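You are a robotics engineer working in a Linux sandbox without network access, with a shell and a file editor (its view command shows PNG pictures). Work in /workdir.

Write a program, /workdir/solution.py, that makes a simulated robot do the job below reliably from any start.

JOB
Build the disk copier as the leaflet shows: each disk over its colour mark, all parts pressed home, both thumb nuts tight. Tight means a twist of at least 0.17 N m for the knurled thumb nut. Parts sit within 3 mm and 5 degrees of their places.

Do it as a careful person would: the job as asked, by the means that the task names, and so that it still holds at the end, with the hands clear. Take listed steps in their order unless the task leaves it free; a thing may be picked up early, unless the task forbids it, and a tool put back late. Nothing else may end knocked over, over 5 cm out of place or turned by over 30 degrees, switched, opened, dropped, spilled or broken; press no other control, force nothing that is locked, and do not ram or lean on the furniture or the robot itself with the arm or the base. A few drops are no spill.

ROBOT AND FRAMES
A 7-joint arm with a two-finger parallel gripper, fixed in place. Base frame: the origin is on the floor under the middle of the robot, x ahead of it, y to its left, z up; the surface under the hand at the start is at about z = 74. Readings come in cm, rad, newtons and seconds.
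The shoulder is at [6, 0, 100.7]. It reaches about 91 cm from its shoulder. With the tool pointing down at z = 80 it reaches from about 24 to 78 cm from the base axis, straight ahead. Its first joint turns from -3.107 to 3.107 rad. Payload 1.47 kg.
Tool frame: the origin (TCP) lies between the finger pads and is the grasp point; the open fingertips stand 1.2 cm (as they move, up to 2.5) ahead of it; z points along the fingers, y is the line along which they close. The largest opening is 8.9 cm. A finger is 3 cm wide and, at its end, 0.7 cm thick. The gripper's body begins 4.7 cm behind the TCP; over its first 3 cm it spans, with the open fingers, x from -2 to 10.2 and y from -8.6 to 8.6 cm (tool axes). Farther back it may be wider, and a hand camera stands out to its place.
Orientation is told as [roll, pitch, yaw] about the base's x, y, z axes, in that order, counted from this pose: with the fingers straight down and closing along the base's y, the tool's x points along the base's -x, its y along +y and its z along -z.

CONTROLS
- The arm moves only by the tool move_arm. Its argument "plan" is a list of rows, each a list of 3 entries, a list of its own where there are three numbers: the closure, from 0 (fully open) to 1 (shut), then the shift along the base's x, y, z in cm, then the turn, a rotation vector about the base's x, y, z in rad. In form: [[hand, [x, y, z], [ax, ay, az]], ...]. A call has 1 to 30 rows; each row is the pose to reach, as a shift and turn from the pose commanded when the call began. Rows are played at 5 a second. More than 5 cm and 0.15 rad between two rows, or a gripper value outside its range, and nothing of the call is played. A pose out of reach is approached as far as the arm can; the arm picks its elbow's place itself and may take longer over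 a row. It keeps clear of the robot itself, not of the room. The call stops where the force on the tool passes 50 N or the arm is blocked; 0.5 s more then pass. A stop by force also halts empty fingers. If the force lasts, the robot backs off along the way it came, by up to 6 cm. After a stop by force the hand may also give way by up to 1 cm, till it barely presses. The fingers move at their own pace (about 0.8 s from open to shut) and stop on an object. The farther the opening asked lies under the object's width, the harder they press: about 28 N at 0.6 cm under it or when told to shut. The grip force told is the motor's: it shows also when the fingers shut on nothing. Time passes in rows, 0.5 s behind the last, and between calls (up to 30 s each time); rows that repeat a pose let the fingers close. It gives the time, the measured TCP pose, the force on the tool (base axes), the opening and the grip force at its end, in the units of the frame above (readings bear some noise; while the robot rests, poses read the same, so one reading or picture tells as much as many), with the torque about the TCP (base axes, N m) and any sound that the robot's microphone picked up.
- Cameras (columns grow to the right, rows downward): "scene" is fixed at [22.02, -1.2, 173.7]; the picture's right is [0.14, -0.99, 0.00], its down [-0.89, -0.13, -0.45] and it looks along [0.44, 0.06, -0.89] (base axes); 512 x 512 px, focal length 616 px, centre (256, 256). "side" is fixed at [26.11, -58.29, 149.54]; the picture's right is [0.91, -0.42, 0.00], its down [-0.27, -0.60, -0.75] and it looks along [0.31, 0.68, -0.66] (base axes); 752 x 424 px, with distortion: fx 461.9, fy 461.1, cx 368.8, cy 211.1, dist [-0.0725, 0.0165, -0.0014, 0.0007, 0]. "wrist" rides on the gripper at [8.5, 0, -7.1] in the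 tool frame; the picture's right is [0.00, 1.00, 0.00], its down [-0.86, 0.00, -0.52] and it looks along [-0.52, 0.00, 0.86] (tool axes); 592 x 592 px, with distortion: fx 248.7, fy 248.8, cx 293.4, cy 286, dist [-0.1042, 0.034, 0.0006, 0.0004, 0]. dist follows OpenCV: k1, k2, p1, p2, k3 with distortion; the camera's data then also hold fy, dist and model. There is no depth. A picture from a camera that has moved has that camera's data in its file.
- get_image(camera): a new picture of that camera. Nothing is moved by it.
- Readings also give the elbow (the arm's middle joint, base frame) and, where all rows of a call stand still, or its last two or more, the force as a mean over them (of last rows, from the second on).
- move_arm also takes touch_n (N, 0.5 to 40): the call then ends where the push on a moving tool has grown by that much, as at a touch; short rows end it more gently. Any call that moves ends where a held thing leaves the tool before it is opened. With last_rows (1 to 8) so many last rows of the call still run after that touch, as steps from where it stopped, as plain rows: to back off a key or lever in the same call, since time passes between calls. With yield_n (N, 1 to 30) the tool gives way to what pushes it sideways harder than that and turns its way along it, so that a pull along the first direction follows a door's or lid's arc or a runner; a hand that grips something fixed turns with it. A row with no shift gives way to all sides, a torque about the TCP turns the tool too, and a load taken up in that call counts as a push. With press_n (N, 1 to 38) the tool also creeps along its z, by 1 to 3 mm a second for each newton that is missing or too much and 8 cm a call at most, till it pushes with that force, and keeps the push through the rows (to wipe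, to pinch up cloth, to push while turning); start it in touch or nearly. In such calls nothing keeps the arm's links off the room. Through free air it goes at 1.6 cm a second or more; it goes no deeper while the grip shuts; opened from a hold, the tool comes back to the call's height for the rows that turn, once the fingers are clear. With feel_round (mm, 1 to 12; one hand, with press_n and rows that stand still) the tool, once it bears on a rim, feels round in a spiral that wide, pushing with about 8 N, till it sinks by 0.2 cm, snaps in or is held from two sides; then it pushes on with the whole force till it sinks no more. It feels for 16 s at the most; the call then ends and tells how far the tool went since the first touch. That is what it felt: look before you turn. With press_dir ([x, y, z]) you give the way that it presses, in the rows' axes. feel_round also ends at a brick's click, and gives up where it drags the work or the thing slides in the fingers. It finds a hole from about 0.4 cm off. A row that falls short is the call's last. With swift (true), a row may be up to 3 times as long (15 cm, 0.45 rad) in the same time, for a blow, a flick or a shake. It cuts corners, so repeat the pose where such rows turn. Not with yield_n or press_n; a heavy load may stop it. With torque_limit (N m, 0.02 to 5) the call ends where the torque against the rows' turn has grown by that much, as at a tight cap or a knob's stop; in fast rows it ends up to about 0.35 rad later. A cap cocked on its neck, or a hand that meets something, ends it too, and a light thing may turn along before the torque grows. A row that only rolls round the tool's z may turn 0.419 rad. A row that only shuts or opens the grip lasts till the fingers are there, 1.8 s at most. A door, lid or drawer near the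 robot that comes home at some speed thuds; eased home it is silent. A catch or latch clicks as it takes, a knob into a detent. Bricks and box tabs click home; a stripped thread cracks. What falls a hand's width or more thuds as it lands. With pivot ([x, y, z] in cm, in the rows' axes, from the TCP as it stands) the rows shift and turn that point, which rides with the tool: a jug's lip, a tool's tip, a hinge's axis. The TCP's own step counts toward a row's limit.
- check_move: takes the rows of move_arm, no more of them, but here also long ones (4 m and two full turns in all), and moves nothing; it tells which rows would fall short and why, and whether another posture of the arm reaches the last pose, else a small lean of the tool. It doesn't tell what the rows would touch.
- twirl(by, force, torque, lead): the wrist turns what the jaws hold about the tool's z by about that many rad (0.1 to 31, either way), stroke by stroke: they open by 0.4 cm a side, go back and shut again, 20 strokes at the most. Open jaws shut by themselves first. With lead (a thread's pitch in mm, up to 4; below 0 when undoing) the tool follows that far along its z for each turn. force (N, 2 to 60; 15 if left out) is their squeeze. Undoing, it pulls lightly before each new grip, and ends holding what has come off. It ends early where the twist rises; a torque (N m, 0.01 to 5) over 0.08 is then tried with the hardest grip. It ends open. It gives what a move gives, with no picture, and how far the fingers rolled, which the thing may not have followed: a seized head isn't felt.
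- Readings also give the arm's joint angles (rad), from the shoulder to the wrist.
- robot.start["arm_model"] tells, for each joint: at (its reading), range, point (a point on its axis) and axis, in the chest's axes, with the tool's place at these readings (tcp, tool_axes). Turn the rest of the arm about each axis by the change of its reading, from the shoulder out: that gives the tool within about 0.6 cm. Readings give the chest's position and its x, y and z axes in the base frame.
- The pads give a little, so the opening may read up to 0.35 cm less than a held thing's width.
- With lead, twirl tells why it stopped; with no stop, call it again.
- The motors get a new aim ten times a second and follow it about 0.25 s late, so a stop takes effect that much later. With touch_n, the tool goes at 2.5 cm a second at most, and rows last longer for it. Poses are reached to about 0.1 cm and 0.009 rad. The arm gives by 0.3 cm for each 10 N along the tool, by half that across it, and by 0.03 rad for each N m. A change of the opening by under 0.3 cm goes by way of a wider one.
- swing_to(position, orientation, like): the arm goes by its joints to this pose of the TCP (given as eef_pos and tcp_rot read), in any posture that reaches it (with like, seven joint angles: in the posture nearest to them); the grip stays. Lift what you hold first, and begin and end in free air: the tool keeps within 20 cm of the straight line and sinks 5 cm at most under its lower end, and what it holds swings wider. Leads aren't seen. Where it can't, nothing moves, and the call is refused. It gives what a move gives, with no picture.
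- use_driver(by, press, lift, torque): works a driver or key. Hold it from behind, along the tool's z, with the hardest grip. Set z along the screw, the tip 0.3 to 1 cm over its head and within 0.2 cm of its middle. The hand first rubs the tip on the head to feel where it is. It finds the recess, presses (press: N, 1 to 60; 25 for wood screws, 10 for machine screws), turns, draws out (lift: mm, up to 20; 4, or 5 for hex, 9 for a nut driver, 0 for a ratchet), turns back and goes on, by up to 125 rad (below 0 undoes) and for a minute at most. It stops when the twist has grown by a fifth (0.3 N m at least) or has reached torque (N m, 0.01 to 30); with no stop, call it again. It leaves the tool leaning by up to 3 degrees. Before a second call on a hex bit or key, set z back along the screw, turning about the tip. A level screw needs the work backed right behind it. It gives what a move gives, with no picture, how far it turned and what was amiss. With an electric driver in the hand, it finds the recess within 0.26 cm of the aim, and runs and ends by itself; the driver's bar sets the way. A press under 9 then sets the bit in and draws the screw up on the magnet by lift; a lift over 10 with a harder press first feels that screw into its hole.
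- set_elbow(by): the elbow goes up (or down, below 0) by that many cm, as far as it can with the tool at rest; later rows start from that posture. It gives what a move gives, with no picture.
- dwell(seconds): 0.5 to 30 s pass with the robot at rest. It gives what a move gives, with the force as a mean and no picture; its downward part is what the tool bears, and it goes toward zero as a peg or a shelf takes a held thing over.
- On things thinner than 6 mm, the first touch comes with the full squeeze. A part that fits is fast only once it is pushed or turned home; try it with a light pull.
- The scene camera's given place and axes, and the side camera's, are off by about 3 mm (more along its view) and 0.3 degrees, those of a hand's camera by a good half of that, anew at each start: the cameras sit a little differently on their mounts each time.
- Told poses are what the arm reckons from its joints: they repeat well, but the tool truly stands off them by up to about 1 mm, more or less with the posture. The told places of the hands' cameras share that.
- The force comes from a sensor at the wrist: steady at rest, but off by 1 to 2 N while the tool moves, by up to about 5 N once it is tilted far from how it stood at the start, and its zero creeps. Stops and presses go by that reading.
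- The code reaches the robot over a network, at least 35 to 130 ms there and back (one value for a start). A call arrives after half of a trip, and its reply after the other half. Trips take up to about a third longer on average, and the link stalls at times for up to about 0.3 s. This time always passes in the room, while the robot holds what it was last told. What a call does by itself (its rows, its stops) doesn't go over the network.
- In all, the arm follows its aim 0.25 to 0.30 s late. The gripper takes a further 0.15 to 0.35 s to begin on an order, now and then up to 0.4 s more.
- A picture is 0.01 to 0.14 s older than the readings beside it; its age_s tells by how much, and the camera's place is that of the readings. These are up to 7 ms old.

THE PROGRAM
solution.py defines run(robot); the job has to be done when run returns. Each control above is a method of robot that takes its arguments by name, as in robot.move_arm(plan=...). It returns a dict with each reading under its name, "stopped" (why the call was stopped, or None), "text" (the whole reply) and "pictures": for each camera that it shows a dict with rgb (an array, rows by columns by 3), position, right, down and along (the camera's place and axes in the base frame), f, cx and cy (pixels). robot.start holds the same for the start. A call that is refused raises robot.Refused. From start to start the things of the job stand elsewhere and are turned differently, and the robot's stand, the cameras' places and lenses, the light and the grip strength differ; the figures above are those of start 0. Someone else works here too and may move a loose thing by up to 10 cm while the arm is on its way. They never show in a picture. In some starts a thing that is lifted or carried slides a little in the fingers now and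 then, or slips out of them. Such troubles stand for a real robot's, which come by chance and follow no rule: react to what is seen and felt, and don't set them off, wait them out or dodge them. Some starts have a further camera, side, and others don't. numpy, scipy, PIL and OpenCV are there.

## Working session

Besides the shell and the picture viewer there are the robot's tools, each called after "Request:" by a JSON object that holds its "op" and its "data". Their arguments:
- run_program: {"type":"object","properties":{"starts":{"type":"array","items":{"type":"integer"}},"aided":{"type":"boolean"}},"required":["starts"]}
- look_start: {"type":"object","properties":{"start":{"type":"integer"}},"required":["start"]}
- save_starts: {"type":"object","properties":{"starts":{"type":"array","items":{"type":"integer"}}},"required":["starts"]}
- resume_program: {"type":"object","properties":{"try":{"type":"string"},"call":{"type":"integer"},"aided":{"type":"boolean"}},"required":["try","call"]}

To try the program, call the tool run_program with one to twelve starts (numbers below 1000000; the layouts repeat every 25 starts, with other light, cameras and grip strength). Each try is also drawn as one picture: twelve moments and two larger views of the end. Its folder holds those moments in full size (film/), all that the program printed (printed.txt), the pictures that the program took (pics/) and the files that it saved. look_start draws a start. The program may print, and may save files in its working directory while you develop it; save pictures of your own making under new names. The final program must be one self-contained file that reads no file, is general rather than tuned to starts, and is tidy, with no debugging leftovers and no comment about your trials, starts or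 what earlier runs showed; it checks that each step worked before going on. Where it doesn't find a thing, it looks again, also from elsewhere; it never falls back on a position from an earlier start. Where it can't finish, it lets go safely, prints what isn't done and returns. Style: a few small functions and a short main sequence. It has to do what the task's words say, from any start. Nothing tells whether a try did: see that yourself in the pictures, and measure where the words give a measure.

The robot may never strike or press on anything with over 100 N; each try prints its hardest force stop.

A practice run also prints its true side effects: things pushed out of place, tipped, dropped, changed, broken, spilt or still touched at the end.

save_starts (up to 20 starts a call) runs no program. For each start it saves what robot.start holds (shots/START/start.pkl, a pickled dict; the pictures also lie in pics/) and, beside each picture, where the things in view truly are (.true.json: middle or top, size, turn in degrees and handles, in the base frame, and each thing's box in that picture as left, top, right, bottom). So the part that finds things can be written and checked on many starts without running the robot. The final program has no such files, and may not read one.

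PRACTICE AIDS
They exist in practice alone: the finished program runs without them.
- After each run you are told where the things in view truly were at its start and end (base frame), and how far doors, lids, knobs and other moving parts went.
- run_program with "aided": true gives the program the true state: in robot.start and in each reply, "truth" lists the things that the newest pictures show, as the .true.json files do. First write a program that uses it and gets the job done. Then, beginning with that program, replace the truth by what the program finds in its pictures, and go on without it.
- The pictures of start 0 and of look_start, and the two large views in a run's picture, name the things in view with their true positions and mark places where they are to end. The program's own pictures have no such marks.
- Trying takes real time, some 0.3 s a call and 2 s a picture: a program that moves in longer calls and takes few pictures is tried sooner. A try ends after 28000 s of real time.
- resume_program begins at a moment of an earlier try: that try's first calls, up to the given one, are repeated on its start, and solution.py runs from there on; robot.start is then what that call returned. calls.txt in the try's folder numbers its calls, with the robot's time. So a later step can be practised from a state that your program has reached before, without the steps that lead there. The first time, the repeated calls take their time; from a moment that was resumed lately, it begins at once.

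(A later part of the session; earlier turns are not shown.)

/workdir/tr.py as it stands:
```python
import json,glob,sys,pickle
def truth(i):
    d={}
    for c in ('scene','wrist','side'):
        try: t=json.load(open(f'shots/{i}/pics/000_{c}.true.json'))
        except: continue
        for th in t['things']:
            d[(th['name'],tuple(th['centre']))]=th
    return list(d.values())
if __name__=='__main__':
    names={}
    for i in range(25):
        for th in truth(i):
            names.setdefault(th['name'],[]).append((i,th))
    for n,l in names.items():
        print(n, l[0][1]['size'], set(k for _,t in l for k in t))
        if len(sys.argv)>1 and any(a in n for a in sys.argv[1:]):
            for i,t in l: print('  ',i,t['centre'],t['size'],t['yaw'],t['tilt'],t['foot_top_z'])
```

```bash
cd /workdir && cat src/55_scout.py
```

```text
# ---------------------------------------------------------------- looking round

HIGH = 31      # a height of the tool over the table at which it clears all that stands there
ALL_ROUND = (0.8, 2.4, 3.9, 5.5)


def viewpoint(target, distance, yaw, lean=0.0):
    """The tool's pose from which the hand's camera has a point in the middle of its picture."""
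    return shift(target) @ turn(yaw * Z) @ DOWN @ turn(lean * Y) @ shift(-apply(LENS, distance * Z))


def solve_mount(views, fits, base):
    """The camera's offset and the one pose of the base that agree best with its poses in the views."""
    points = np.array(list(itertools.product((-11, -4, 4, 11), (-4.5, 4.5), (0, 3))) + [(-12, 0, 13), (12, 0, 13)])
    seen = [view.project(apply(pose, points)) for view, pose in zip(views, fits)]

    def poses(x):
        return shift(x[:3]) @ turn(x[3:6]), base @ flat(x[6], x[7], 0, x[8])

    def errors(x):
        mount, pose = poses(x)
        misses = [view.correct(mount).project(apply(pose, points)) - pixels for view, pixels in zip(views, seen)]
        return np.r_[np.ravel(misses), x[:3] / (0.2, 0.2, 0.5), x[3:6] / 0.004]

    return poses(optimize.least_squares(errors, np.zeros(9), loss="soft_l1", f_scale=0.5).x)


class Scout:
    """Moves the arm through free air and finds things."""

    def __init__(self, robot):
        self.arm, self.bench, self.white = Arm(robot), Bench(), None
        self.linkage = self.arm.linkage
        self.shoulder = self.linkage.points[0]
        self.held, self.grasp = None, None      # the part in the hand, and its pose in the tool frame
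        self.lost = None      # the last known pose of a part that has gone missing
        scene = View(robot.start["pictures"]["scene"])
        self.centre = scene.eye + scene.pose[:3, 2] * (TABLE - scene.eye[2]) / scene.pose[2, 2]

    def carried(self):
        hand = hand_solid(self.arm.opening)
        return union([hand, SHAPES[self.held].solid.at(self.grasp)]) if self.held else hand

    def travel(self, pose):
        """Goes to a pose through free air; where the arm falls short, it goes on from a better posture."""
        arm = self.arm
        for _ in range(3):
            stopped = arm.follow(plan_way(self.linkage, arm.aim, arm.joints[6], pose, self.carried(), self.bench.solids(self.held)))
            must(stopped != OUT_OF_REACH and stopped)
            arm.settle()
            if not stopped:
                break
        must(stopped)

    def overhead(self, pose):
        """The tool's pose raised till all that it carries is higher than the posts."""
        lowest = span(self.carried().at(pose))[0]
        return raised(self.linkage, pose, pose[2, 3] + TABLE + STUD_TOP + 1.5 - lowest)

    def look_round(self, target, distance, sides, *without):
        """Views of a point from some sides, told from the way out from the robot, as far as the arm gets there."""
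        views, hand, obstacles = [], self.carried(), self.bench.solids(self.held)
        ways = sorted(itertools.product((1, 1.25, 1.5), (0, -0.3, 0.3), (0, 0.25, 0.5, -0.25, -0.45)),
                      key=lambda way: 2 * way[0] + 0.5 * abs(way[1]) + abs(way[2]))
        for side in heading(target - self.shoulder) + np.array(sides):
            poses = np.array([viewpoint(target, k * distance, side + yaw, lean) for k, yaw, lean in ways])
            eyes = (poses @ LENS)[:, :3, 3]
            clear = ray_hits(eyes, target - eyes, self.bench.solids(self.held, *without)) > 0.93
            joints, margins = self.linkage.solve(poses)
            room = np.minimum(gap(poses[:, None] @ hand.poses, hand.halves, obstacles, 3),
                              gap(self.linkage.link_poses(joints), self.linkage.links.halves, obstacles, 3))
            for pose in poses[clear & (margins > 0.1) & (room > 2.9)][:1]:
                self.travel(pose)
                views.append(self.arm.look())
        return views

    def sweep(self, radius):
        """Views from an arc high over the place that the scene camera looks at."""
        views = []
        for angle in heading(self.centre - self.shoulder) + 0.3 * np.arange(-3, 4):
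            self.travel(flat(*self.shoulder[:2], TABLE + HIGH, angle) @ flat(radius, 0, 0, PI / 2) @ DOWN)
            views.append(self.arm.look())
        self.white = white_of(views)
        return views

    def sights(self, colour, views, *without):
        """The views with their layers for a colour; what is known and is no mere floor is left out of them."""
        covers = [SHAPES[name].solid.at(pose) for name, pose in self.bench.poses.items()
                  if name not in ("rack", "tray", "top bar", "bar rests", *without)]
        return [(view, colour_layers(view, colour, self.white, covers)) for view in views]

    def colour_order(self, views, places, *without):
        """For each of the disks' colours the place that has it, and how clearly they show."""
        table = np.array([colour_at(places, self.sights(colour, views, *without)).mean(1) for colour in DISK_COLOURS])
        order = optimize.linear_sum_assignment(-table)[1]
        return order, table[range(6), order].mean()

    def refit(self, name, views, doubt, searches=(1.0, 0.3)):
        if self.held:
            self.bench.poses[self.held] = self.arm.pose @ self.grasp
        return fit(SHAPES[name], self.bench.poses[name], views, self.bench.solids(name), doubt, searches=searches)

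    def shown_at(self, name, pose, views, least):
        """The pose, near the given one, at which the views show a part's edges and some of its colour; None if they do not."""
        shape, others = SHAPES[name], self.bench.solids(name)
        match = fit(shape, pose, views, others, sliding(shape, pose, 0.1, (0.15, 0.15, 0.4)))
        points = apply(match.pose, probes(shape)[2])
        tints = np.concatenate([sample(layers, view.project(points))[view.shows(points, others), 0]
                                for view, layers in self.sights(shape.colour, views, *self.bench.poses)])
        tinted = tints.sum() > 0.05 * len(tints) or name in WALLS      # a wall shows its tint only where it lies flat
        return match.pose if match.share > least and tinted else None

    def confirm(self, name, views, doubt):
        """Corrects a thing's pose from the views; it is trouble if they do not show it there."""
        match = self.refit(name, views, doubt)
        if match.share < 0.35:
            raise Trouble(f"the {name} is not where it was")
        self.bench.correct(name, match.pose)

    def sight(self, name, views, slack):
        """Corrects a part's pose from the views, by way of the rack or tray if it stands in one."""
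        holder = self.bench.holders.get(name)
        if holder in ("rack", "tray"):
            self.confirm(holder, views, loose(slack, 0.05 * slack, 0.001))
            self.confirm(name, views, loose(0.05, 0.002, 0.01, 0.005))
        else:
            self.confirm(name, views, loose(slack, 0.15 * slack))

    def find_standing(self, name, views, centre, reach, floor=TABLE, part=None):
        """The two ways round in which a large flat thing, or a part of it, may stand where its colour shows."""
        shape = SHAPES[name] if part is None else SHAPES[name]._replace(solid=part)
        points = lattice(centre, reach, [floor - centre[2, 3] + 2 * shape.solid.halves[0, 2]], 1.0)
        pose, merit = search(shape, self.sights(shape.colour, views), points, self.bench.solids(name), shift(floor * Z))
        if merit < 0.35:
            raise Trouble(f"the {name} was not found")
        middle = shape.solid.poses[0]
        return [pose @ middle @ half @ inverse(middle) for half in HALF_TURNS]

    def find_holders(self, views):
        """Finds the tray and the rack, and what stands in their slots."""
        bench, dots = self.bench, np.outer(np.linspace(-0.5, 0.5, 5), Y)
        stick = apply(SLOTS["boot stick"][1], top_of(SHAPES["boot stick"]) + dots)[None]
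        tabs = np.array([apply(slot, top_of(SHAPES["red disk"]) + dots) for slot in DISK_SLOTS])
        purple = self.sights("purple", views)
        bench.put("tray", max(self.find_standing("tray", views, shift(self.centre), 55),
                              key=lambda pose: colour_at(apply(pose, stick), purple).mean()))
        bench.put("rack", max(self.find_standing("rack", views, shift(self.centre), 55, part=RACK_FRONT),
                              key=lambda pose: self.colour_order(views, apply(pose, tabs))[1]))
        for name in ("tray", "rack"):
            self.confirm(name, views, loose(0.6, 0.04, 0.001))
        order, clearness = self.colour_order(views, apply(bench.poses["rack"], tabs))
        if clearness < 0.35:
            raise Trouble("the disks were not found")
        disks = {f"{colour} disk": ("rack", DISK_SLOTS[k]) for colour, k in zip(DISK_COLOURS, order)}
        bench.slots.update({**SLOTS, **disks})
        for name in bench.slots:
            bench.put(name, *bench.home(name))

    def find_base(self, views):
        fits = [fit(SHAPES["base"], pose, views, self.bench.solids("base"), loose(0.6, 0.04, 0.001))
                for pose in self.find_standing("base", views, self.bench.middle(), 30)]
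        best = max(fits, key=lambda match: match.share + self.colour_order(views, apply(match.pose, MARKS))[1])
        self.bench.put("base", best.pose)

    def find_bar(self, views):
        bench = self.bench
        bench.put("top bar", self.find_standing("top bar", views, bench.middle(), 30, TABLE + RESTS)[0], "bar rests")
        self.confirm("top bar", views, loose(0.6, 0.04))
        bench.put("bar rests", bench.poses["top bar"])
        bench.slots["top bar"] = ("bar rests", np.eye(4))

    def find_others(self, names, views):
        """Finds things that are no part of the job, where they are there, so as to keep clear of them."""
        middle = self.bench.middle()
        for name in names:
            shape, yaws = SHAPES[name], heading(middle[:3, 0]) + np.array([-1, 1]) * (PI if name == "cell holder" else 0.3)
            points = lattice(middle, 75, [13], 1.5) if name in LEAFLETS else lattice(middle @ shift(50, 0, 0), 22, [1.5], 0.7)
            pose, merit = search(shape, self.sights(shape.colour, views), points, self.bench.solids(), shift(TABLE * Z), yaws)
            if merit > (0.35 if name in LEAFLETS else 0.25):
                self.bench.put(name, pose)

    def calibrate(self):
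        """Finds how the hand's camera sits on its mount, from views of the base all round."""
        base = self.bench.poses["base"]
        views = self.look_round(apply(base, 3 * Z), 28, (0.6, 1.8, 3.1, 4.3, 5.5), "base")
        fits = [self.refit("base", [view], loose(0.5, 0.03, 0.3, 0.01)) for view in views]
        clear = [(view, match.pose) for view, match in zip(views, fits) if match.share > 0.4]
        if len(clear) < 3:
            raise Trouble("the base does not show clearly")
        self.arm.mount, self.bench.poses["base"] = solve_mount(*zip(*clear), base)
        return views

    def guess(self, name, views, barred):
        """The point at which a part most likely lies: anywhere on the bench, or ever farther round where it was lost."""
        shape, bar, others = SHAPES[name], self.bench.poses["bar rests"], union([self.bench.solids(), *barred])
        sights = self.sights(shape.colour, views)
        if name in LOOSE:
            points = lattice(self.bench.middle() @ shift(12, -4, 0), (43, 32), (0.7, 1.7, 2.7), 0.7)
        else:
            points = lattice(shift(self.lost[:2, 3], TABLE), 5 + 7 * len(barred), (0.7, 2.3, 4.5, 7), 0.7)
        found = [search(shape, sights, points, others)]
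        if name == "power module":      # it hardly shows on the dark bar
            found.append(search(shape, sights, lattice(bar, (13, 2.4), [1.5], 0.3), others, shift(0, 0, bar[2, 3] + 0.6)))
        return apply(max(found, key=lambda entry: entry[1])[0], middle_of(shape))

    def identify(self, names, spot, views):
        """Which of some parts of one colour lies at a spot, and how; None if none of them does."""
        sights, solids = self.sights(SHAPES[names[0]].colour, views), self.bench.solids()
        starts = lattice(shift(spot + 0.6 * Z), 0.7, [0], 0.7).reshape(-1, 3)
        floors = np.unique((starts[:, 2] - ray_hits(starts, -Z, solids)).round(1))
        found = {name: locate(SHAPES[name], spot, sights, solids, floors) for name in names}
        name = max(found, key=lambda name: found[name][0])
        merit, pose = found[name]
        if merit > 1.25 or name not in LOOSE and self.shown_at(name, pose, views, 0.62) is not None:
            return name, pose
        return None

    def find_loose(self, names, views):
        """Finds parts that lie about, by their colours in the views, and makes sure of each from close by."""
        missing, barred = list(names), [cylinder(24, (TABLE - 5, TABLE + HIGH))]
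        while missing and len(barred) < 7:
            shape = SHAPES[missing[0]]
            spot = self.guess(missing[0], views, barred)
            close = self.look_round(spot, min(15.5 + 2.2 * shape.solid.halves.max(), 29), ALL_ROUND)
            alike = [name for name in missing if SHAPES[name].colour == shape.colour and name != NUTS[NUTS[0] in missing]]
            found = self.identify(alike, spot, close) if close else None
            if found:
                self.bench.put(*found)
                missing.remove(found[0])
            else:
                barred.append(box(1.5, 1.5, 5).at(shift(spot)))
                views = close + (self.overview() if missing[0] in LOOSE else views)
        if missing:
            raise Trouble(f"the {missing[0]} was not found")

    def overview(self):
        """Views of the whole bench from above."""
        places = apply(self.bench.middle(), [(-4, -12, 0), (-4, 10, 0), (16, 10, 0), (36, 12, 0), (36, -12, 0), (16, -14, 0)])
        return [view for k, place in enumerate(places) for view in self.look_round(place + 3 * Z, 32, [(0.7, -0.7)[k % 2]])]

    def find_parts(self, views):
        """Finds anew the loose parts that are not yet fitted; the fan may stand in a slot of the tray."""
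        bench, slot = self.bench, self.bench.poses["tray"] @ FAN_SLOT
        names = [name for name in LOOSE if not bench.fitted(name)]
        bench.forget(*names)
        if "fan" in names and colour_at(lattice(slot, (0, 2), (3, 4, 5), 1), self.sights("black", views)).mean() > 0.55:
            bench.put("fan", slot, "tray")
        self.find_loose([name for name in names if name not in bench.poses], views)

    def read_marks(self, views):
        order, clearness = self.colour_order(views, apply(self.bench.poses["base"], MARKS), "base")
        if clearness < 0.3:
            raise Trouble("the colour marks do not show")
        for colour, k in zip(DISK_COLOURS, order):
            self.bench.seats[f"{colour} disk"] = SEATS[f"{colour} disk"]._replace(x=DISK_X[k])

    def survey(self, radius):
        """Finds all the things of the job."""
        self.arm.open(WIDEST)
        self.travel(raised(self.linkage, self.arm.aim, TABLE + HIGH))
        self.bench = Bench()
        views = self.sweep(radius)
        for find in (self.find_holders, self.find_bar, self.find_base):
            find(views)
        self.find_others(LEAFLETS, views)
        close = self.calibrate()
        self.read_marks(close)
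        views = [view.correct(self.arm.mount) for view in views + close] + self.overview()
        for name in ("tray", "rack", "top bar"):
            self.confirm(name, views, loose(0.3, 0.02, 0.001))
        self.find_others(("battery", "cell holder"), views)
        self.find_parts(views)

    def get_bearings(self):
        """Surveys the bench, and again from elsewhere if something is not found."""
        for radius in (56, 50, 61):
            try:
                return self.survey(radius)
            except Trouble as trouble:
                print(f"Looking again: {trouble}.")
        raise Trouble("the things of the job were not all found")

    def find_moved(self, name, views):
        """Makes sure of a large thing's pose, and looks for it round about if it is not there."""
        shape, was = SHAPES[name], self.bench.poses[name]
        if self.refit(name, views, loose(0.5, 0.03, 0.001)).share < 0.35:
            inside = [other for other, holder in self.bench.holders.items() if holder == name]
            points = lattice(was, 14, [2 * shape.solid.halves[0, 2]], 1.0)
            sights, others = self.sights(shape.colour, views, name, *inside), self.bench.solids(name, *inside)
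            self.bench.correct(name, search(shape, sights, points, others, was, (-0.8, 0.8))[0])
        self.confirm(name, views, loose(0.6, 0.04, 0.001))

    def look_for(self, name, pose, holder):
        """Looks from several sides whether a part is at a pose, or near it, and notes it there if so; returns the views."""
        self.bench.put(name, pose, holder)
        views = self.look_round(apply(pose, top_of(SHAPES[name])), 22, ALL_ROUND, name)
        self.bench.forget(name)
        pose = self.shown_at(name, pose, views, 0.54) if views else None
        if pose is not None:
            self.bench.put(name, pose, holder)
        return views

    def tell_ends(self, name):
        """Looks which end of a wall is its top; that does not show from its back."""
        bench, middle = self.bench, middle_of(SHAPES[name])
        pose = bench.poses[name]
        views = self.look_round(apply(pose, middle), 24, ALL_ROUND, name)
        fits = [fit(SHAPES[name], pose @ twist(middle, np.r_[0, 0, 0, angle * Y]), views, bench.solids(name), loose(0.3, 0.05))
                for angle in (0, PI)]
        bench.put(name, max(fits, key=lambda match: match.share).pose)
        self.confirm(name, views, loose(0.1, 0.02))

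    def look_again(self, name):
        """Finds out where things are now, and a part that has given trouble above all."""
        bench, views = self.bench, self.overview()
        for large in ("base", "tray", "rack"):
            self.find_moved(large, views)
        self.lost = bench.poses.get(name, self.lost)
        bench.forget(name)
        for pose, holder in ([] if name in LOOSE else [bench.home(name)]) + [(bench.seat(name), "base")]:
            if name not in bench.poses and np.linalg.norm((pose - self.lost)[:2, 3]) < 15:
                views = views + self.look_for(name, pose, holder)
        if name not in bench.poses and name not in LOOSE:
            self.find_loose([name], views)
        self.find_parts(views)
```

```bash
cd /workdir && cat src/60_job.py src/70_main.py
```

```text
# ---------------------------------------------------------------- handling

NUDGES = [0.075 * np.sqrt(k) * np.array([np.cos(2.4 * k), np.sin(2.4 * k)]) for k in range(22)]
Goal = namedtuple("Goal", "holder place depth")      # a pose in a holder's frame, at the bottom of a slot that deep


class Handler(Scout):
    """Takes parts, carries them and leaves them."""

    def __init__(self, robot):
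        super().__init__(robot)
        self.origin, self.width = None, 0      # where the held part came from, and the opening that holds it
        self.missed = []      # tool poses in which the fingers did not get a part

    def plan(self, name, grasps, goals, drawbacks, rise):
        """The best way to carry a part; it shuns grasps that have failed."""
        for missed in self.missed:
            tool = inverse(self.bench.poses[name]) @ missed
            grasps = [(width, tools, hold + 3 * nearly(tools, tool, 1.5, 0.4)) for width, tools, hold in grasps]
        return plan_carry(self.linkage, self.bench, name, grasps, goals, drawbacks, rise)

    def straddle(self, grip):
        """Reaches round a part that only just fits: one finger pushes it on till the other drops past it."""
        closing = grip[:3, 1]
        foot = min(apply(grip, [(x, WIDEST / 2 + 0.7, fingertip(WIDEST)) for x in (-1.5, 1.5)]), key=lambda point: point[2])
        tilted = twist(foot, np.r_[0, 0, 0, 0.13 * np.cross(Z, closing)]) @ grip
        steps = ((tilted, 0.35, 1.0), (tilted, -0.25, 0.15), (grip, -0.45, 0.03))
        return any(self.arm.move(shift(offset * closing) @ pose, step, touch_n=6) for pose, offset, step in steps)

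    def pick(self, name, plan):
        """Looks at a part from above and from close by, and lifts it with the planned grasp."""
        arm, poses = self.arm, self.bench.poses
        self.travel(self.overhead(poses[name] @ plan.tool))
        arm.open(plan.width + REACH_IN)
        far = arm.look()
        self.sight(name, [far], 0.3)
        grip = poses[name] @ plan.tool
        self.travel(shift(0, 0, span(SHAPES[name].solid.at(poses[name]))[1] + 1 - apply(grip, 2.6 * Z)[2]) @ grip)
        near = arm.look()
        if name in LOOSE:
            self.sight(name, [near], 0.15)
        self.sight(name, [far, near], 0.15)
        grip = poses[name] @ plan.tool
        if not (self.straddle(grip) if plan.width + REACH_IN > WIDEST else arm.move(grip, 1.0, touch_n=6)):
            arm.open(0)
        if arm.closure < 1 or abs(arm.opening - plan.width) > 0.4:
            self.missed.append(grip)
            raise Trouble(f"the fingers did not get the {name}")
        error = inverse(grip) @ arm.pose
        tool = plan.tool @ shift(error[:3, 3] * (1, 0, 1)) @ turn(rotation_between(np.eye(4), error) * Y)
        self.held, self.grasp, self.width = name, inverse(tool), arm.opening
        self.origin, self.bench.holders[name] = (poses[name], self.bench.holders[name]), None
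        must(arm.rise(2.5, 0.8))

    def check_grasp(self, view):
        """Finds where the part is in the fingers, in case it has slid or swung."""
        shape, tool = SHAPES[self.held], self.arm.pose
        side, closing, along = tool[:3, :3].T
        ways = np.array([[*0.04 * closing, 0, 0, 0], [*0.04 * side, 0, 0, 0], [0, 0, 0.04, *0.005 * along],
                         [0, 0, 0.6, 0, 0, 0], [*0.3 * side, 0, 0, 0], [0, 0, 0, *0.1 * closing]])
        still, slid, swung = (fit(shape, tool @ self.grasp, [view], self.bench.solids(self.held), ways[:count],
                                  apply(tool, 1.5 * Z)) for count in (3, 4, 6))
        if max(still.share, slid.share, swung.share) < 0.34 and still.count:
            raise Trouble(f"the {self.held} does not show in the fingers as it should")
        if swung.share > max(1.35 * still.share, 1.35 * slid.share, 0.5):
            self.grasp = inverse(tool) @ swung.pose
        elif slid.share > 1.12 * still.share:
            self.slide((slid.pose - tool @ self.grasp)[2, 3])

    def slide(self, rise):
        self.grasp = inverse(self.arm.pose) @ shift(0, 0, rise) @ self.arm.pose @ self.grasp

    def tool_over(self, goal, height, nudge=(0, 0)):
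        return self.bench.poses[goal.holder] @ shift(nudge, height) @ goal.place @ inverse(self.grasp)

    def height_over(self, goal):
        return (self.arm.pose @ self.grasp - self.bench.poses[goal.holder] @ goal.place)[2, 3]

    def aim_at(self, holder, doubt):
        """Looks at the held part and at what it is to go into, unless it hides that."""
        view = self.arm.look()
        self.check_grasp(view)
        if self.held != "top bar":
            self.confirm(holder, [view], loose(doubt, 0.05 * doubt, 0.001))

    def hover(self, goal):
        """Carries the held part to just above a slot, taking aim on the way."""
        self.travel(self.overhead(self.tool_over(goal, goal.depth)))
        self.aim_at(goal.holder, 0.3)
        self.travel(self.tool_over(goal, goal.depth + 3.5))
        if self.arm.move(self.tool_over(goal, goal.depth + 1.5), 0.5, touch_n=6):
            must(self.arm.rise(1.5))
        self.aim_at(goal.holder, 0.1)

    def touch(self, goal, nudge, start=1.5):
        """Lets the held part down a little way into a slot; tells whether it met something."""
        self.arm.move(self.tool_over(goal, goal.depth + start, nudge), touch_n=6)
        return self.arm.move(self.tool_over(goal, goal.depth - 0.7, nudge), 0.25, touch_n=4)

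    def sidle(self, goal, nudge):
        """Leads a disk in corner first, pushing a wall that leans inward out of its way; tells whether it met something."""
        arm, corner = self.arm, shift(0, 3.5, 0)
        tilted = goal._replace(place=goal.place @ corner @ turn(-0.17 * X) @ inverse(corner))
        arm.move(self.tool_over(tilted, goal.depth + 1, nudge - 0.5 * Y[:2]), 1.5, touch_n=6)
        if arm.rise(-1.45, 0.25, touch_n=4):
            return True
        arm.move(self.tool_over(tilted, goal.depth - 0.45, nudge + 0.45 * Y[:2]), 0.1, touch_n=2.5)
        pivot = arm.aim @ self.grasp @ corner @ shift(0.4 * Z)
        upright = pivot @ turn(0.17 * X) @ inverse(pivot) @ arm.aim
        return arm.move(upright, 0.2, touch_n=4) or arm.move(self.tool_over(goal, goal.depth - 0.7, nudge), 0.1, touch_n=4)

    def goes_in(self, goal, nudge, enter, slack, force):
        """Tries once to push the held part down its slot, and takes it back up if it stays higher than the slack."""
        arm, heard = self.arm, self.arm.snaps
        if not enter(goal, nudge) and self.height_over(goal) > 1:
            arm.rise(0.7 - self.height_over(goal), 0.4, touch_n=8)
        if self.height_over(goal) < 0.9 and arm.snaps == heard:
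            arm.rise(-self.height_over(goal) - (0.6 if force else 0), 0.15, touch_n=force or 5)
        if arm.snaps > heard and self.height_over(goal) > 0.06:      # a catch may take before the part is quite down
            arm.rise(-0.5, 0.1, touch_n=10)
        if arm.snaps > heard or self.height_over(goal) < slack:
            return True
        must(arm.rise(goal.depth + 1.5 - self.height_over(goal), 1.5))
        return False

    def feel_slide(self, goal):
        """Touches the held part down beside its slot, to learn how far it has slid in the fingers."""
        must(self.arm.rise(2.5, 1.5))
        if self.touch(goal, (0, 0.7 * np.sign(goal.place[1, 3] + 0.1)), 4):
            self.slide(goal.depth - self.height_over(goal))
            must(self.arm.rise(1.5))

    def lower(self, goal, force):
        """Puts the held part into a slot, and pushes it on to the bottom with a force; it feels for the way in."""
        self.hover(goal)
        if self.goes_in(goal, (0, 0), self.touch, 0.2, force):
            return
        if goal.depth > 1:
            self.feel_slide(goal)
        enter = self.sidle if goal.depth > 5 else self.touch
        for nudge in NUDGES:
            if goal.depth < 1:
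                self.aim_at(goal.holder, 0.1)
            if self.goes_in(goal, nudge, enter, np.clip(goal.depth - 0.7, 0.2, 0.9), force):
                return
        raise Trouble(f"the {self.held} does not go in")

    def release(self, pose, holder=None):
        """Leaves the held part at a pose, and lifts the fingers over it."""
        name, self.held = self.held, None
        self.arm.open(self.arm.opening + LET_GO)
        self.bench.put(name, pose, holder)
        must(self.arm.rise(span(SHAPES[name].solid.at(pose))[1] + 2 - apply(self.arm.aim, 2.6 * Z)[2], 1.5))

    def set_down(self, pose, holder=None):
        """Leaves the held part in a holder's slot, or on what lies under the pose."""
        if holder in ("rack", "tray"):
            place = inverse(self.bench.poses[holder]) @ pose
            self.lower(Goal(holder, place, SLAB - place[2, 3]), 4)
        else:
            self.travel(shift(0, 0, 1.5) @ pose @ inverse(self.grasp))
            self.check_grasp(self.arm.look())
            self.arm.move(shift(0, 0, -0.7) @ pose @ inverse(self.grasp), 0.25, touch_n=3)
        self.release(pose, holder)

    def set_aside(self, name):
        """Leaves a part in its slot, or else on a free spot, upright if that can be done; tells whether it could."""
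        sag = 0.6 if name in NUTS else 0      # a nut is so low that the fingertips may meet the table first
        for goals, holder in resting_places(self.bench, name, self.shoulder):
            drawbacks = np.zeros(len(goals)) if holder else righting_costs(self.linkage, self.bench, name, goals)
            goals, drawbacks = goals[drawbacks < np.inf], drawbacks[drawbacks < np.inf]
            plan = self.plan(name, grasps_of(name), shift(0, 0, sag) @ goals, drawbacks, 3)
            if plan.cost < np.inf:
                self.pick(name, plan)
                self.set_down(goals[plan.goal], holder)
                if name in WALLS and not holder:
                    self.tell_ends(name)
                else:
                    self.sight(name, [self.arm.look()], 0.4)
                return True
        return False

    def press(self, name):
        """Presses on a part's top with the shut fingertips; tells how far above its seat it stays."""
        arm, seat = self.arm, self.bench.seat(name)
        tools = np.array([seat @ turn(k * PI / 4 * Z) @ DOWN @ turn(lean * axis)
                          for k in range(8) for axis in (X, Y) for lean in np.arange(-4, 5) * 0.12])
        tips = box(1.5, 0.7, (fingertip(0), fingertip(0))).corners() @ tools[:, :3, :3].swapaxes(1, 2)
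        lowest = tips[..., 2:] < tips[..., 2:].min(1, keepdims=True) + 0.01
        tools[:, :3, 3] = apply(seat, top_of(SHAPES[name])) - (tips * lowest).sum(1) / lowest.sum(1)
        costs = tightness(self.linkage, tools, hand_solid(0), 3, self.bench.solids(name)) + lean_cost(tools)
        if costs.min() == np.inf:
            raise Trouble(f"the fingers cannot press the {name}")
        tool = tools[np.argmin(costs + 0.1 * np.linalg.norm(rotation_between(arm.aim, tools), axis=1))]
        self.travel(self.overhead(tool))
        arm.open(0)
        self.travel(shift(0, 0, 2.5) @ tool)
        heard = arm.snaps
        arm.rise(-3, 0.3, touch_n=4)
        if arm.snaps == heard:
            arm.rise(-2.5, 0.15, touch_n=20)
        left = arm.pose[2, 3] - tool[2, 3]
        must(arm.move(shift(0, 0, 2.5) @ tool))
        return left

    def let_go(self):
        """Puts back what the fingers still hold, or else sets it down where it is, and lifts the hand clear."""
        arm = self.arm
        if self.held and arm.opening > self.width - 0.15:
            try:
                self.set_down(*self.origin)
            except Trouble:
                if self.held and arm.opening > self.width - 0.15:
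                    arm.rise(TABLE - arm.aim[2, 3], 0.4, touch_n=4)
        if self.held:
            self.lost = arm.pose @ self.grasp
            self.bench.forget(self.held)
        self.held = None
        arm.open(arm.opening + LET_GO)
        arm.rise(5, 1.5)
        self.travel(self.overhead(arm.aim))


# ---------------------------------------------------------------- the job

AWKWARD = 7      # a plan that costs more than this is worth a new grasp on the way
ATTEMPTS = 6


class Job(Handler):
    """Fits the parts to the base."""

    def __init__(self, robot):
        super().__init__(robot)
        self.undone = list(SEATS)
        self.mended = 0      # how many of the pops heard have been seen to

    def plan_fitting(self, name):
        """The plan that takes a part straight to its seat, its place there, and how far above that it is left."""
        seat = self.bench.seats[name]
        choices = [(flat(*seat[:4]) @ alike, early) for alike in SHAPES[name].alike for early in sorted({0, seat.glides})]
        goals = np.array([self.bench.poses["base"] @ shift(0, 0, early) @ place for place, early in choices])
        grasps = turning_grasps() if name in NUTS else grasps_of(name)
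        plan = self.plan(name, grasps, goals, [early for _, early in choices], seat.mouth - seat.z + 2)
        return plan, *choices[plan.goal or 0]

    def make_way(self, name):
        """Stands a part where it can be taken better, or else moves one of its neighbours; tells whether it could."""
        if self.bench.astray(name) and self.set_aside(name):
            return True
        if name == "front wall" and "back wall" in self.undone:      # the leaflet has both in one step
            self.install("back wall")
            return True
        return any(self.set_aside(other) for other in self.bench.neighbours(name, 10))

    def prepare(self, name):
        """Moves loose parts till there is a good way to take a part to its seat, and returns that way."""
        for moves in range(6):
            riders = [other for other in self.bench.neighbours(name, 0.6) if name == "top bar"
                      and span(SHAPES[other].solid.at(self.bench.poses[other]))[1] > TABLE + RESTS + 0.4]
            plan, place, early = self.plan_fitting(name)
            movable = self.bench.astray(name) and name not in WALLS and moves < 2
            awkward = plan.cost == np.inf or (plan.cost > AWKWARD and movable)
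            if not (riders or awkward) or not self.make_way([*riders, name][0]):
                break
        if plan.cost == np.inf:
            raise Trouble(f"the fingers cannot get at the {name}")
        return plan, place, early

    def bring(self, name):
        """Takes a part to its seat and leaves it there."""
        seat = self.bench.seats[name]
        for _ in range(3):
            plan, place, early = self.prepare(name)
            self.pick(name, plan)
            if name not in NUTS:
                force = 0 if early else 12 if seat.snaps else 5
                self.lower(Goal("base", shift(0, 0, early) @ place, seat.mouth - seat.z - early), force)
            elif not self.start_thread(seat):
                self.set_down(*self.origin)
                self.bench.poses[name] = self.bench.poses[name] @ shift(1.2 * Z) @ turn(PI * X)      # it is upside down
                continue
            return self.release(self.bench.poses["base"] @ place, "base")
        raise Trouble(f"the {name} takes the thread neither way up")

    def wound_back(self, tool):
        """A pose of the tool, turned about its own axis so that the wrist has room for a stroke."""
        tools = np.array([tool @ turn(k * PI / 12 * Z) for k in range(24)])
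        return tools[np.argmin(abs(self.linkage.solve(tools)[0][:, 6] + 1.7))]

    def start_thread(self, seat):
        """Sets the held nut on its stud and turns it till it withstands a light pull; False if it just slides over the stud."""
        arm, base = self.arm, self.bench.poses["base"]
        place = inverse(base) @ self.wound_back(base @ flat(*seat[:4]) @ inverse(self.grasp)) @ self.grasp
        goal = Goal("base", flat(*seat[:3], heading(place[:3, 0])), seat.mouth - seat.z)
        self.hover(goal)
        for nudge in NUDGES:
            must(arm.move(self.tool_over(goal, goal.depth + 0.8, nudge)))
            arm.move(self.tool_over(goal, -0.1, nudge), 0.15, touch_n=4)
            if self.height_over(goal) < 0.25 and not arm.rise(1.5, 0.15, touch_n=6):
                return False
            turned = twist((arm.aim @ self.grasp)[:3, 3], np.array([0, 0, -0.1, 0, 0, -2.6])) @ arm.aim
            must(arm.move(turned))
            if arm.rise(0.8, 0.1, touch_n=3):
                must(arm.move(shift(0, 0, 0.05) @ turned))
                return True
        raise Trouble(f"the {self.held} does not take the thread")

    def tighten(self, name):
        """Runs a nut down its stud till the twist rises, and pulls it up well over the twist asked for."""
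        arm, seat = self.arm, self.bench.seat(name)
        for _ in range(6):
            tool = self.wound_back(seat @ shift(0, 0, 0.2 + fingertip(2.4) + 2 * PITCH) @ DOWN)
            arm.open(2.4 + REACH_IN)
            self.travel(shift(0, 0, 3) @ tool)
            must(arm.move(tool, 1.0, touch_n=6))
            tight = "twist" in (arm.twirl(4 * PI, lead=10 * PITCH, torque=0.22) or "")
            if tight:
                arm.twirl(2.0, lead=10 * PITCH, torque=0.3)
            arm.open(2.4 + REACH_IN)
            arm.rise(1.5, 1.5)      # this may fall short till the wrist is unwound
            must(arm.move(arm.aim @ turn(-arm.joints[6] / 2 * Z)))
            must(arm.rise(2, 1.5))
            if tight:
                return
        raise Trouble(f"the {name} does not get tight")

    def stands_proud(self, name):
        """Looks whether a part stands higher than its seat; it is trouble if it is not there at all."""
        match = self.refit(name, [self.arm.look()], loose(0.05, 0.01, 0.4, 0.005))
        if match.share < 0.35:
            raise Trouble(f"the {name} does not show in its seat")
        return (match.pose - self.bench.seat(name))[2, 3] > 0.3

    def secure(self, name, heard):
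        """Makes sure that a part in its seat is home: heard to snap, seen to be down, pressed or screwed tight."""
        if name in NUTS:
            self.tighten(name)
            if self.stands_proud(name):
                raise Trouble(f"the {name} has not gone down")
        elif self.arm.snaps == heard and (self.bench.seats[name].snaps or self.stands_proud(name)):
            if abs(self.press(name)) > 0.25 and self.arm.snaps == heard:
                raise Trouble(f"the {name} does not go home")

    def install(self, name):
        """Fits a part; after trouble it lets go, looks where things are and tries again."""
        heard = self.arm.snaps
        for attempt in range(ATTEMPTS):
            try:
                if attempt:
                    self.let_go()
                    self.look_again(name)
                if not self.bench.fitted(name):
                    self.bring(name)
                self.secure(name, heard)
                return self.undone.remove(name)
            except Trouble as trouble:
                print(f"Trouble with the {name}: {trouble}.")
        raise Trouble(f"the {name} could not be fitted")

    def find_popped(self):
        """After a catch was heard to pop, the part that looks least seated is to be pressed again, or fitted anew if it leans."""
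        arm, bench = self.arm, self.bench
        names = [name for name, seat in SEATS.items() if seat.snaps and bench.fitted(name)]
        if arm.pops == self.mended or not names:
            return
        self.mended = arm.pops
        if arm.pops > ATTEMPTS:
            raise Trouble("parts keep popping out of their catches")
        views = self.look_round(apply(bench.poses["base"], 5 * Z), 28, ALL_ROUND, "base", *SEATS)
        self.confirm("base", views, loose(0.3, 0.02, 0.001))
        poses = {name: self.refit(name, views, loose(0.3, 0.02, 0.1, 0.2)).pose for name in names}
        offsets = {name: np.linalg.norm(apply(poses[name] - bench.poses[name], top_of(SHAPES[name]))) for name in names}
        name = max(names, key=offsets.get)
        self.undone.insert(0, name)
        if offsets[name] > 0.4:
            bench.put(name, poses[name])


def run(robot):
    job = Job(robot)
    try:
        job.get_bearings()
        while job.undone:
            job.install(job.undone[0])
            job.find_popped()
        print("The copier is built, and both nuts are tight.")
    except Exception as trouble:
        print(f"Stopped, since {trouble}. Not done: {', '.join(job.undone)}.")
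    try:
        job.let_go()
    except Trouble as trouble:
        print(f"The hand is not clear: {trouble}.")
```

```bash
cd /workdir && cat dev.py dx.py fd.py ov.py t46.py full.py | head -330; for s in 800 810 818; do echo == $s; cat runs/032_start$s/printed.txt; wc -l runs/032_start$s/calls.txt; ls runs/032_start$s/pics | wc -l; done
```

```text
"""dev helpers: pictures, projection, triangulation"""
import numpy as np, cv2, json, glob
from scipy.spatial.transform import Rotation as Rot
from scipy.optimize import least_squares
np.set_printoptions(precision=3,suppress=True,linewidth=160)
def loadpic(path):
    d=json.load(open(path[:-4]+'.json'))
    d={k:(np.array(v,float) if isinstance(v,list) else v) for k,v in d.items()}
    d['rgb']=cv2.imread(path)[:,:,::-1].copy(); d['path']=path
    return d
def axes(p):
    u,_,vt=np.linalg.svd(np.array([p['right'],p['down'],p['along']])); return u@vt
def KD(p): return np.array([[p['f'],0,p['cx']],[0,p.get('fy',p['f']),p['cy']],[0,0,1]]),np.array(p.get('dist',np.zeros(5)),float)
def proj(p,X):
    c=(np.asarray(X,float)-p['position'])@axes(p).T
    x,y=c[...,0]/c[...,2],c[...,1]/c[...,2]; K,(k1,k2,p1,p2,k3)=KD(p); r=x*x+y*y
    g=1+r*(k1+r*(k2+r*k3))
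    return np.stack([K[0,0]*(x*g+2*p1*x*y+p2*(r+2*x*x))+K[0,2],K[1,1]*(y*g+p1*(r+2*y*y)+2*p2*x*y)+K[1,2]],-1)
def ray(p,uv):
    K,D=KD(p)
    n=cv2.undistortPointsIter(np.asarray(uv,float).reshape(-1,1,2),K,D,None,None,(3,50,1e-9)).reshape(-1,2)
    d=np.c_[n,np.ones(len(n))]@axes(p); return d/np.linalg.norm(d,axis=1)[:,None]
def onz(p,uv,z):
    d=ray(p,uv); return p['position']+d*((z-p['position'][2])/d[:,2])[:,None]
def tri(ps,uvs):
    A=np.zeros((3,3));b=np.zeros(3)
    for p,uv in zip(ps,uvs):
        d=ray(p,uv)[0];M=np.eye(3)-np.outer(d,d);A+=M;b+=M@p['position']
    return np.linalg.solve(A,b)
def rect(p,o,ex,ey,xr,yr,s):
    """plane picture; x right, y up; s px per cm"""
    xs=np.arange(xr[0],xr[1],1/s); ys=np.arange(yr[1],yr[0],-1/s)
    X=np.asarray(o,float)+xs[None,:,None]*np.asarray(ex,float)+ys[:,None,None]*np.asarray(ey,float)
    uv=proj(p,X).astype(np.float32)
    return cv2.remap(p['rgb'],uv[...,0],uv[...,1],cv2.INTER_CUBIC)
def ticks(im,xr,yr,s,step=1):
    im=np.ascontiguousarray(im)
    for x in np.arange(np.ceil(xr[0]/step)*step,xr[1],step):
        u=int(round((x-xr[0])*s)); cv2.putText(im,f'{x:g}',(u+2,12),0,0.4,(255,0,255),1)
        for y in np.arange(np.ceil(yr[0]/step)*step,yr[1],step):
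            v=int(round((yr[1]-y)*s)); cv2.drawMarker(im,(u,v),(255,0,255),0,5,1)
    for y in np.arange(np.ceil(yr[0]/step)*step,yr[1],step):
        cv2.putText(im,f'{y:g}',(2,int(round((yr[1]-y)*s))-2),0,0.4,(255,0,255),1)
    return im
def save(name,im): cv2.imwrite('/workdir/v/'+name+'.png',np.ascontiguousarray(im[:,:,::-1]))
def grid(ims,n):
    h=max(i.shape[0] for i in ims);w=max(i.shape[1] for i in ims)
    ims=[np.pad(i,((0,h-i.shape[0]),(0,w-i.shape[1]),(0,0))) for i in ims]
    ims+=[np.zeros_like(ims[0])]*(-len(ims)%n)
    return np.vstack([np.hstack(ims[i:i+n]) for i in range(0,len(ims),n)])
def pics(run,cam='wrist'): return [loadpic(f) for f in sorted(glob.glob(f'/workdir/runs/{run}*/pics/*_{cam}.png'),key=lambda f:int(f.split('/')[-1].split('_')[0]))]
def logpics(run):
    """call number in log.txt -> picture path"""
    d=glob.glob(f'/workdir/runs/{run}*')[0]
    ns=[int(l.split()[0][1:]) for l in open(d+'/log.txt') if ' pic ' in l and l.startswith('  #')]
    fs=sorted((f for f in glob.glob(d+'/pics/*.png') if not f.split('/')[-1].startswith('000')),key=lambda f:int(f.split('/')[-1].split('_')[0]))
    return dict(zip(ns,fs))
def sheet(run,ns,n=3,crop=(120,470,120,470),k=1.7,name='a'):
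    L=logpics(run); out=[]
    for i in ns:
        im=cv2.resize(loadpic(L[i])['rgb'][crop[0]:crop[1],crop[2]:crop[3]],None,fx=k,fy=k,interpolation=cv2.INTER_CUBIC)
        cv2.putText(im,str(i),(4,18),0,.6,(255,255,0),2); out.append(im)
    save(name,grid(out,n))
"""dev: logging Job"""
import sys; sys.path.insert(0,'/workdir')
from tw import *
import copier
from dv import Log
from ov import show
import pickle,traceback,time,os
from tr import truth
KEY={'power module':'black power module','heat sink':'gold heat sink','fan':'square case fan','boot stick':'purple boot stick','dust filter':'white dust filter','base':'disk copier base','top bar':'top bar'}
def key(n): return KEY.get(n) or ('copier memory module' if 'memory' in n else 'ribbed guide wall' if 'wall' in n else n+' caddy')
def start_no():
    try: return int(os.getcwd().split('start')[-1].split('_')[0])
    except Exception: return None
def layout():
    d=os.getcwd(); n=start_no(); os.chdir('/workdir')
    try: return truth(n%25)
    finally: os.chdir(d)
class J(Job):
    def __init__(s,R):
        Job.__init__(s,R); s.R=R; s.say=R.say; s.looks=[]; s.npic=0; look=s.arm.look
        def look2():
            v=look(); s.npic+=1; v.k=s.npic; return v
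        copier.print=lambda *a:(print(*a),s.say('PRINT',*a)); s.arm.look=look2; loc=copier.locate
        def locate2(shape,spot,sights,*a):
            t=time.process_time(); r=loc(shape,spot,sights,*a); n=[k for k in SHAPES if SHAPES[k] is shape][0]
            s.say('locate',n,spot.round(1),len(sights),round(r[0],2),show(r[1]),*s.true(n,r[1]),'cpu',round(time.process_time()-t,1))
            s.looks.append((n,spot,[v.k for v,_ in sights],dict(s.bench.poses),[],s.arm.mount,s.white,r)); pickle.dump(s.looks,open('looks.pkl','wb')); return r
        copier.locate=locate2
    def true(s,n,pose):
        c=apply(pose,middle_of(SHAPES[n])); l=[t for t in s.R.truth or [] if t['name']==key(n)]
        if not l: return ()
        t=min(l,key=lambda t:np.linalg.norm(t['centre']-c)); return 'T',(t['centre']-c).round(2).tolist(),'yaw',round(float(np.degrees(wrap(2*(np.radians(t['yaw'])-heading(pose[:3,0])))/2)),1),'tilt',t['tilt']
    def refit(s,n,v,d,*a,**k):
        m=Job.refit(s,n,v,d,*a,**k); s.say('refit',n,show(inverse(s.bench.poses[n])@m.pose),round(m.share,2),m.count,*s.true(n,m.pose)); return m
    def colour_order(s,*a):
        r=Job.colour_order(s,*a); s.say('order',r[0],round(r[1],2)); return r
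    def check_grasp(s,v):
        g=s.grasp; m=Job.check_grasp(s,v); s.say('inhand',show(inverse(g)@s.grasp) if g is not s.grasp else 'same',[round(x.share,2) for x in m or ()],'TAKEN' if g is not s.grasp else '',*s.true(s.held,s.arm.pose@s.grasp))
    def lower(s,g,*a,**k):
        Job.lower(s,g,*a,**k); s.say('lowered',show(inverse(s.bench.poses[g.holder]@g.place)@s.arm.pose@s.grasp))
    def plan(s,n,*a):
        t=time.process_time(); p=Job.plan(s,n,*a); s.say('PLAN',n,round(p.cost,2),p.width,None if p.tool is None else show(p.tool@DOWN),p.goal,'cpu',round(time.process_time()-t,1)); return p
    def install(s,n):
        s.say('STEP',n,'call',s.R.n); s.dump(f'state_{s.R.n}.pkl'); Job.install(s,n)
    def look_again(s,n):
        s.say('AGAIN',n,'call',s.R.n); s.dump(f'state_{s.R.n}.pkl'); Job.look_again(s,n)
    def set_aside(s,n): s.say('ASIDE',n); return Job.set_aside(s,n)
    def stands_proud(s,n): s.say('PROUD?'); return Job.stands_proud(s,n)
    def survey(s,r):
        try: Job.survey(s,r)
        finally:
            for n,p in s.bench.poses.items():
                if n not in s.bench.slots or n=='top bar': s.say('AT',n,show(p),*s.true(n,p))
    def slide(s,r): s.say('slide',round(r,2)); Job.slide(s,r)
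    def press(s,n):
        r=Job.press(s,n); s.say('pressed',r); return r
    def fresh(s,run):
        import glob; f=min(glob.glob(f'/workdir/runs/{run}/state_*.pkl'),key=lambda f:int(f.split('_')[-1][:-4])); aim=s.arm.aim; s.load(f); s.arm.aim=aim; s.arm.closure=0.0
        s.travel(raised(s.linkage,aim,TABLE+HIGH))
    def dump(s,f='state.pkl'): pickle.dump((s.bench,s.arm.mount,s.arm.aim,s.arm.closure,s.held,s.grasp,s.white),open(f,'wb'))
    def load(s,f): s.bench,s.arm.mount,s.arm.aim,s.arm.closure,s.held,s.grasp,s.white=pickle.load(open(f,'rb')); s.arm.sure=False
def runner(main):
    def run(robot):
        R=Log(robot)
        try: main(R,R.say)
        except Exception: R.say(traceback.format_exc())
        import resource; R.say('cpu',round(time.process_time()),'MB',resource.getrusage(0).ru_maxrss//1024)
    return run
"""data set: fallen parts"""
from sv import *
from ov import show,overlay
import re,warnings; warnings.simplefilter('ignore')
def cases(runs,want=''):
    out=[]
    for r in runs:
        lines=open(f'runs/{r}/log.txt').read().split('\n'); op=8.88; cur=None
        for l in lines:
            m=re.search(r' o ([0-9.]+) ',l)
            if m and l.startswith('  #'): op=float(m.group(1))
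            if l.startswith('AGAIN'):
                cur=dict(run=r,name=l[6:].split(' call')[0],call=int(l.split()[-1]),pics=[],T=None,stage=0); out.append(cur)
            elif cur is not None:
                if ' pic ' in l and l.startswith('  #'): cur['pics'].append((int(l.split()[0][1:]),op))
                if l.startswith(('locate','FOUND')) and cur['name'] in l and ' T [' in l:
                    p=eval(re.findall(r'\[[^\]]*,[^\]]*\]',l)[0]); d=eval(re.search(r' T (\[[^\]]*\])',l).group(1))
                    pose=shift(p[:3])@turn(Rotation.from_euler('xyz',np.radians(p[3:])).as_rotvec())
                    cur['T']=(apply(pose,middle_of(SHAPES[cur['name']]))+d,int(re.search(r'tilt (\d+)',l).group(1)))
                if l.startswith(('FOUND','PRINT','RESULT')): cur=None
    return [c for c in out if want in c['name']]
class Fall(Scout):
    def __init__(s,c):
        s.c=c; s.held=None; s.bench,s.mount,aim,_,_,_,s.white=pickle.load(open(f"runs/{c['run']}/state_{c['call']}.pkl",'rb'))
        s.L=dev.logpics(c['run']); s.bench.forget(c['name'])
    def views(s,a,b): return [wview(dev.loadpic(s.L[n]),o).correct(s.mount) for n,o in s.c['pics'][a:b]]
DISKRUNS=[f'024_start{s}' for s in (327,333,335,346)]; THIN=[f'024_start{s}' for s in (326,328,343,348)]
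from copier import *
import dev
def overlay(v,shape,pose,others=None,n=420,pad=1.25):
    p,t=edge_points(shape.edges,.25); p=apply(pose,p); s=shape.solid.at(pose)
    ok=v.shows(p,s if others is None else union([s,others]))
    u=v.project(p); w=u[v.frames(p)] if v.frames(p).any() else u; c=(w.min(0)+w.max(0))/2; r=min(300,max(np.ptp(w,axis=0).max()/2*pad,12)); k=n/2/r
    im=cv2.warpAffine(v.rgb.astype(np.uint8),np.array([[k,0,n/2-k*c[0]],[0,k,n/2-k*c[1]]]),(n,n),flags=cv2.INTER_CUBIC)
    for a in ((u[ok]-c)*k+n/2).round().astype(int): cv2.circle(im,tuple(a.tolist()),1,(255,0,60),-1)
    return im
def show(T): return np.r_[T[:3,3],np.degrees(Rotation.from_matrix(T[:3,:3]).as_euler('xyz'))].round(2).tolist()
"""offline: can fallen parts be taken to seat or home?"""
from dx import *
import pickle,sys,time,warnings; warnings.simplefilter('ignore')
class O(Job):
    def __init__(s,d,f):
        s.bench=pickle.load(open(f,'rb'))[0]; s.linkage=Linkage(pickle.load(open(f'shots/{int(d[-3:])%25}/start.pkl','rb'))); s.shoulder=s.linkage.points[0]; s.missed=[]
        s.arm=type('A',(),{'look':lambda s:None})()
    def pick(s,n,p): s.n=n; print('      ',n,round(p.cost,1),show(p.tool@DOWN),end=' -> ')
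    def set_down(s,pose,h=None): s.bench.put(s.n,pose,h); print(show(pose),h)
    def sight(s,*a): pass
def state(r,n):
    d=f'runs/{r}'; k=[l.split()[-1] for l in open(d+'/log.txt') if l.startswith('STEP '+n)][0]; return O(d,f'{d}/state_{k}.pkl')
def drop(o,n,rng,atts):
    b=o.bench; home=b.poses[n][:3,3]; obs=b.solids(n)
    for _ in range(3000):
        xy=home[:2]+rng.normal(size=2)*9; A=turn(rng.uniform(-PI,PI)*Z)@ATTITUDES[rng.choice(atts)]
        z=TABLE+30-ray_hits(np.r_[xy,TABLE+30][None],-Z,obs)[0]
        if z>TABLE+2: continue
        p=resting(SHAPES[n],np.r_[xy,z],A); s=SHAPES[n].solid.at(shift(0.05*Z)@p)
        if gap(s.poses[None],s.halves,obs)[0]>0: return p
if __name__=='__main__':
  rng=np.random.default_rng(1)
  for n,atts in (('yellow disk',[3,4]),('inner memory',[3,4]),('dust filter',[3,4]),('boot stick',[3,4]),('front wall',[1,2]),('fan',[3,4])):
    for r in sys.argv[1:]:
      for t in range(3):
        o=state(r,n); p=drop(o,n,rng,atts); o.bench.put(n,p); t0=time.time()
        a=o.plan_fitting(n)[0]
        h=np.inf
        if n in o.bench.slots:
            hp=o.bench.home(n)[0]; goals=np.array([hp@k for k in SHAPES[n].alike]); h=o.plan(n,grasps_of(n),goals,np.zeros(len(goals)),3).cost
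        print(n,r,show(p),'seat',round(a.cost,1),'home',round(h,1),round(time.time()-t0),flush=True)
import sys; sys.path.insert(0,'/workdir')
from dx import *
def main(R,say):
    copier.Job=J; copier.ATTEMPTS=4; copier.run(R)
run=runner(main)
== 800
Trouble with the heat sink: it slipped out of the fingers.
Trouble with the front wall: it slipped out of the fingers.
Trouble with the front wall: the front wall is not where it was.
Trouble with the front wall: the fingers cannot get at the front wall.
Trouble with the blue disk: it slipped out of the fingers.
Trouble with the white disk: it slipped out of the fingers.
Trouble with the white disk: the white disk was not found.
Trouble with the white disk: the white disk is not where it was.
Trouble with the white disk: the white disk was not found.
Trouble with the white disk: the white disk was not found.
Trouble with the white disk: the white disk was not found.
Stopped, since the white disk could not be fitted. Not done: white disk, top bar, left nut, right nut.
1528 runs/032_start800/calls.txt
758
== 810
Trouble with the right nut: the fingers cannot get at the right nut.
Trouble with the right nut: the fingers cannot get at the right nut.
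Trouble with the right nut: the fingers cannot get at the right nut.
Trouble with the right nut: the fingers cannot get at the right nut.
Trouble with the right nut: the fingers cannot get at the right nut.
Trouble with the right nut: the fingers cannot get at the right nut.
Stopped, since the right nut could not be fitted. Not done: right nut.
805 runs/032_start810/calls.txt
346
== 818
Trouble with the outer memory: it slipped out of the fingers.
Trouble with the outer memory: the outer memory was not found.
Trouble with the outer memory: the outer memory was not found.
Trouble with the outer memory: the outer memory was not found.
Trouble with the outer memory: the outer memory was not found.
Trouble with the outer memory: the outer memory was not found.
Stopped, since the outer memory could not be fitted. Not done: outer memory, inner memory, fan, boot stick, dust filter, front wall, back wall, red disk, orange disk, yellow disk, green disk, blue disk, white disk, top bar, left nut, right nut.
789 runs/032_start818/calls.txt
412
```

```bash
cd /workdir && tail -30 runs/032_start810/calls.txt; ls runs/032_start810 runs/032_start810/film; ls runs/032_start810/pics | sort -n | tail -8; cat sv.py | head -40; nproc; free -g
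```

```text
776 2004.2 s swing_to
777 2004.3 s get_image
778 2011.0 s move_arm
779 2013.8 s move_arm
780 2015.1 s swing_to
781 2016.2 s swing_to
782 2017.4 s swing_to
783 2018.6 s swing_to
784 2018.6 s get_image
785 2025.3 s move_arm
786 2028.4 s move_arm
787 2029.5 s swing_to
788 2030.7 s swing_to
789 2031.8 s swing_to
790 2031.9 s get_image
791 2045.6 s move_arm
792 2048.2 s move_arm
793 2049.3 s swing_to
794 2049.4 s get_image
795 2053.3 s move_arm
796 2053.3 s get_image
797 2057.0 s move_arm
798 2058.2 s swing_to
799 2058.3 s get_image
800 2062.2 s move_arm
801 2063.3 s swing_to
802 2063.4 s get_image
803 2095.4 s move_arm
804 2097.3 s move_arm
805 2099.1 s move_arm
runs/032_start810:
calls.txt
film
film.png
pics
printed.txt
solution.py

runs/032_start810/film:
00_0s.png
01_36s.png
02_110s.png
03_180s.png
04_328s.png
05_505s.png
06_622s.png
07_857s.png
08_1221s.png
09_1540s.png
10_1817s.png
11_2099s.png
849_wrist.json
849_wrist.png
851_wrist.json
851_wrist.png
854_wrist.json
854_wrist.png
857_wrist.json
857_wrist.png
"""survey data set"""
from tw import *
from tr import truth
import dev
STARTS=[102,131,158,111,138,165,116,142,103,130,162,123]
def wview(p,opening=8.88):
    v=View(p); tool=v.told@inverse(LENS); h=hand_solid(opening)
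    return View(p,Boxes(h.poses[:-2],h.halves[:-2]).at(tool))
def views(s,run='018'): return [wview(p) for p in dev.pics(f'{run}_start{s}')[1:]]
import pickle,glob
class Off(Scout):
    def __init__(s,run):
        s.d=glob.glob(f'/workdir/runs/{run}')[0]; s.looks=pickle.load(open(s.d+'/looks.pkl','rb')); s.held=None
        n,spot,ks,poses,fx,s.mount,s.white,r=s.looks[0]
        s.all=[wview(p,1.0 if k>45 else 8.88).correct(s.mount) for k,p in enumerate(dev.pics(run))]; s.views=s.all[1:min(ks)]
        s.bench=Bench(); s.at(0)
        s.T=truth(int(s.d.split('start')[1])%25)
    def at(s,i):
        n,spot,ks,poses,fx,_,_,r=s.looks[i]; s.bench.poses=dict(poses); return n,spot,[s.all[k] for k in ks],r
2
               total        used        free      shared  buff/cache   available
Mem:               3           0           3           0           0           3
Swap:              0           0           0
```

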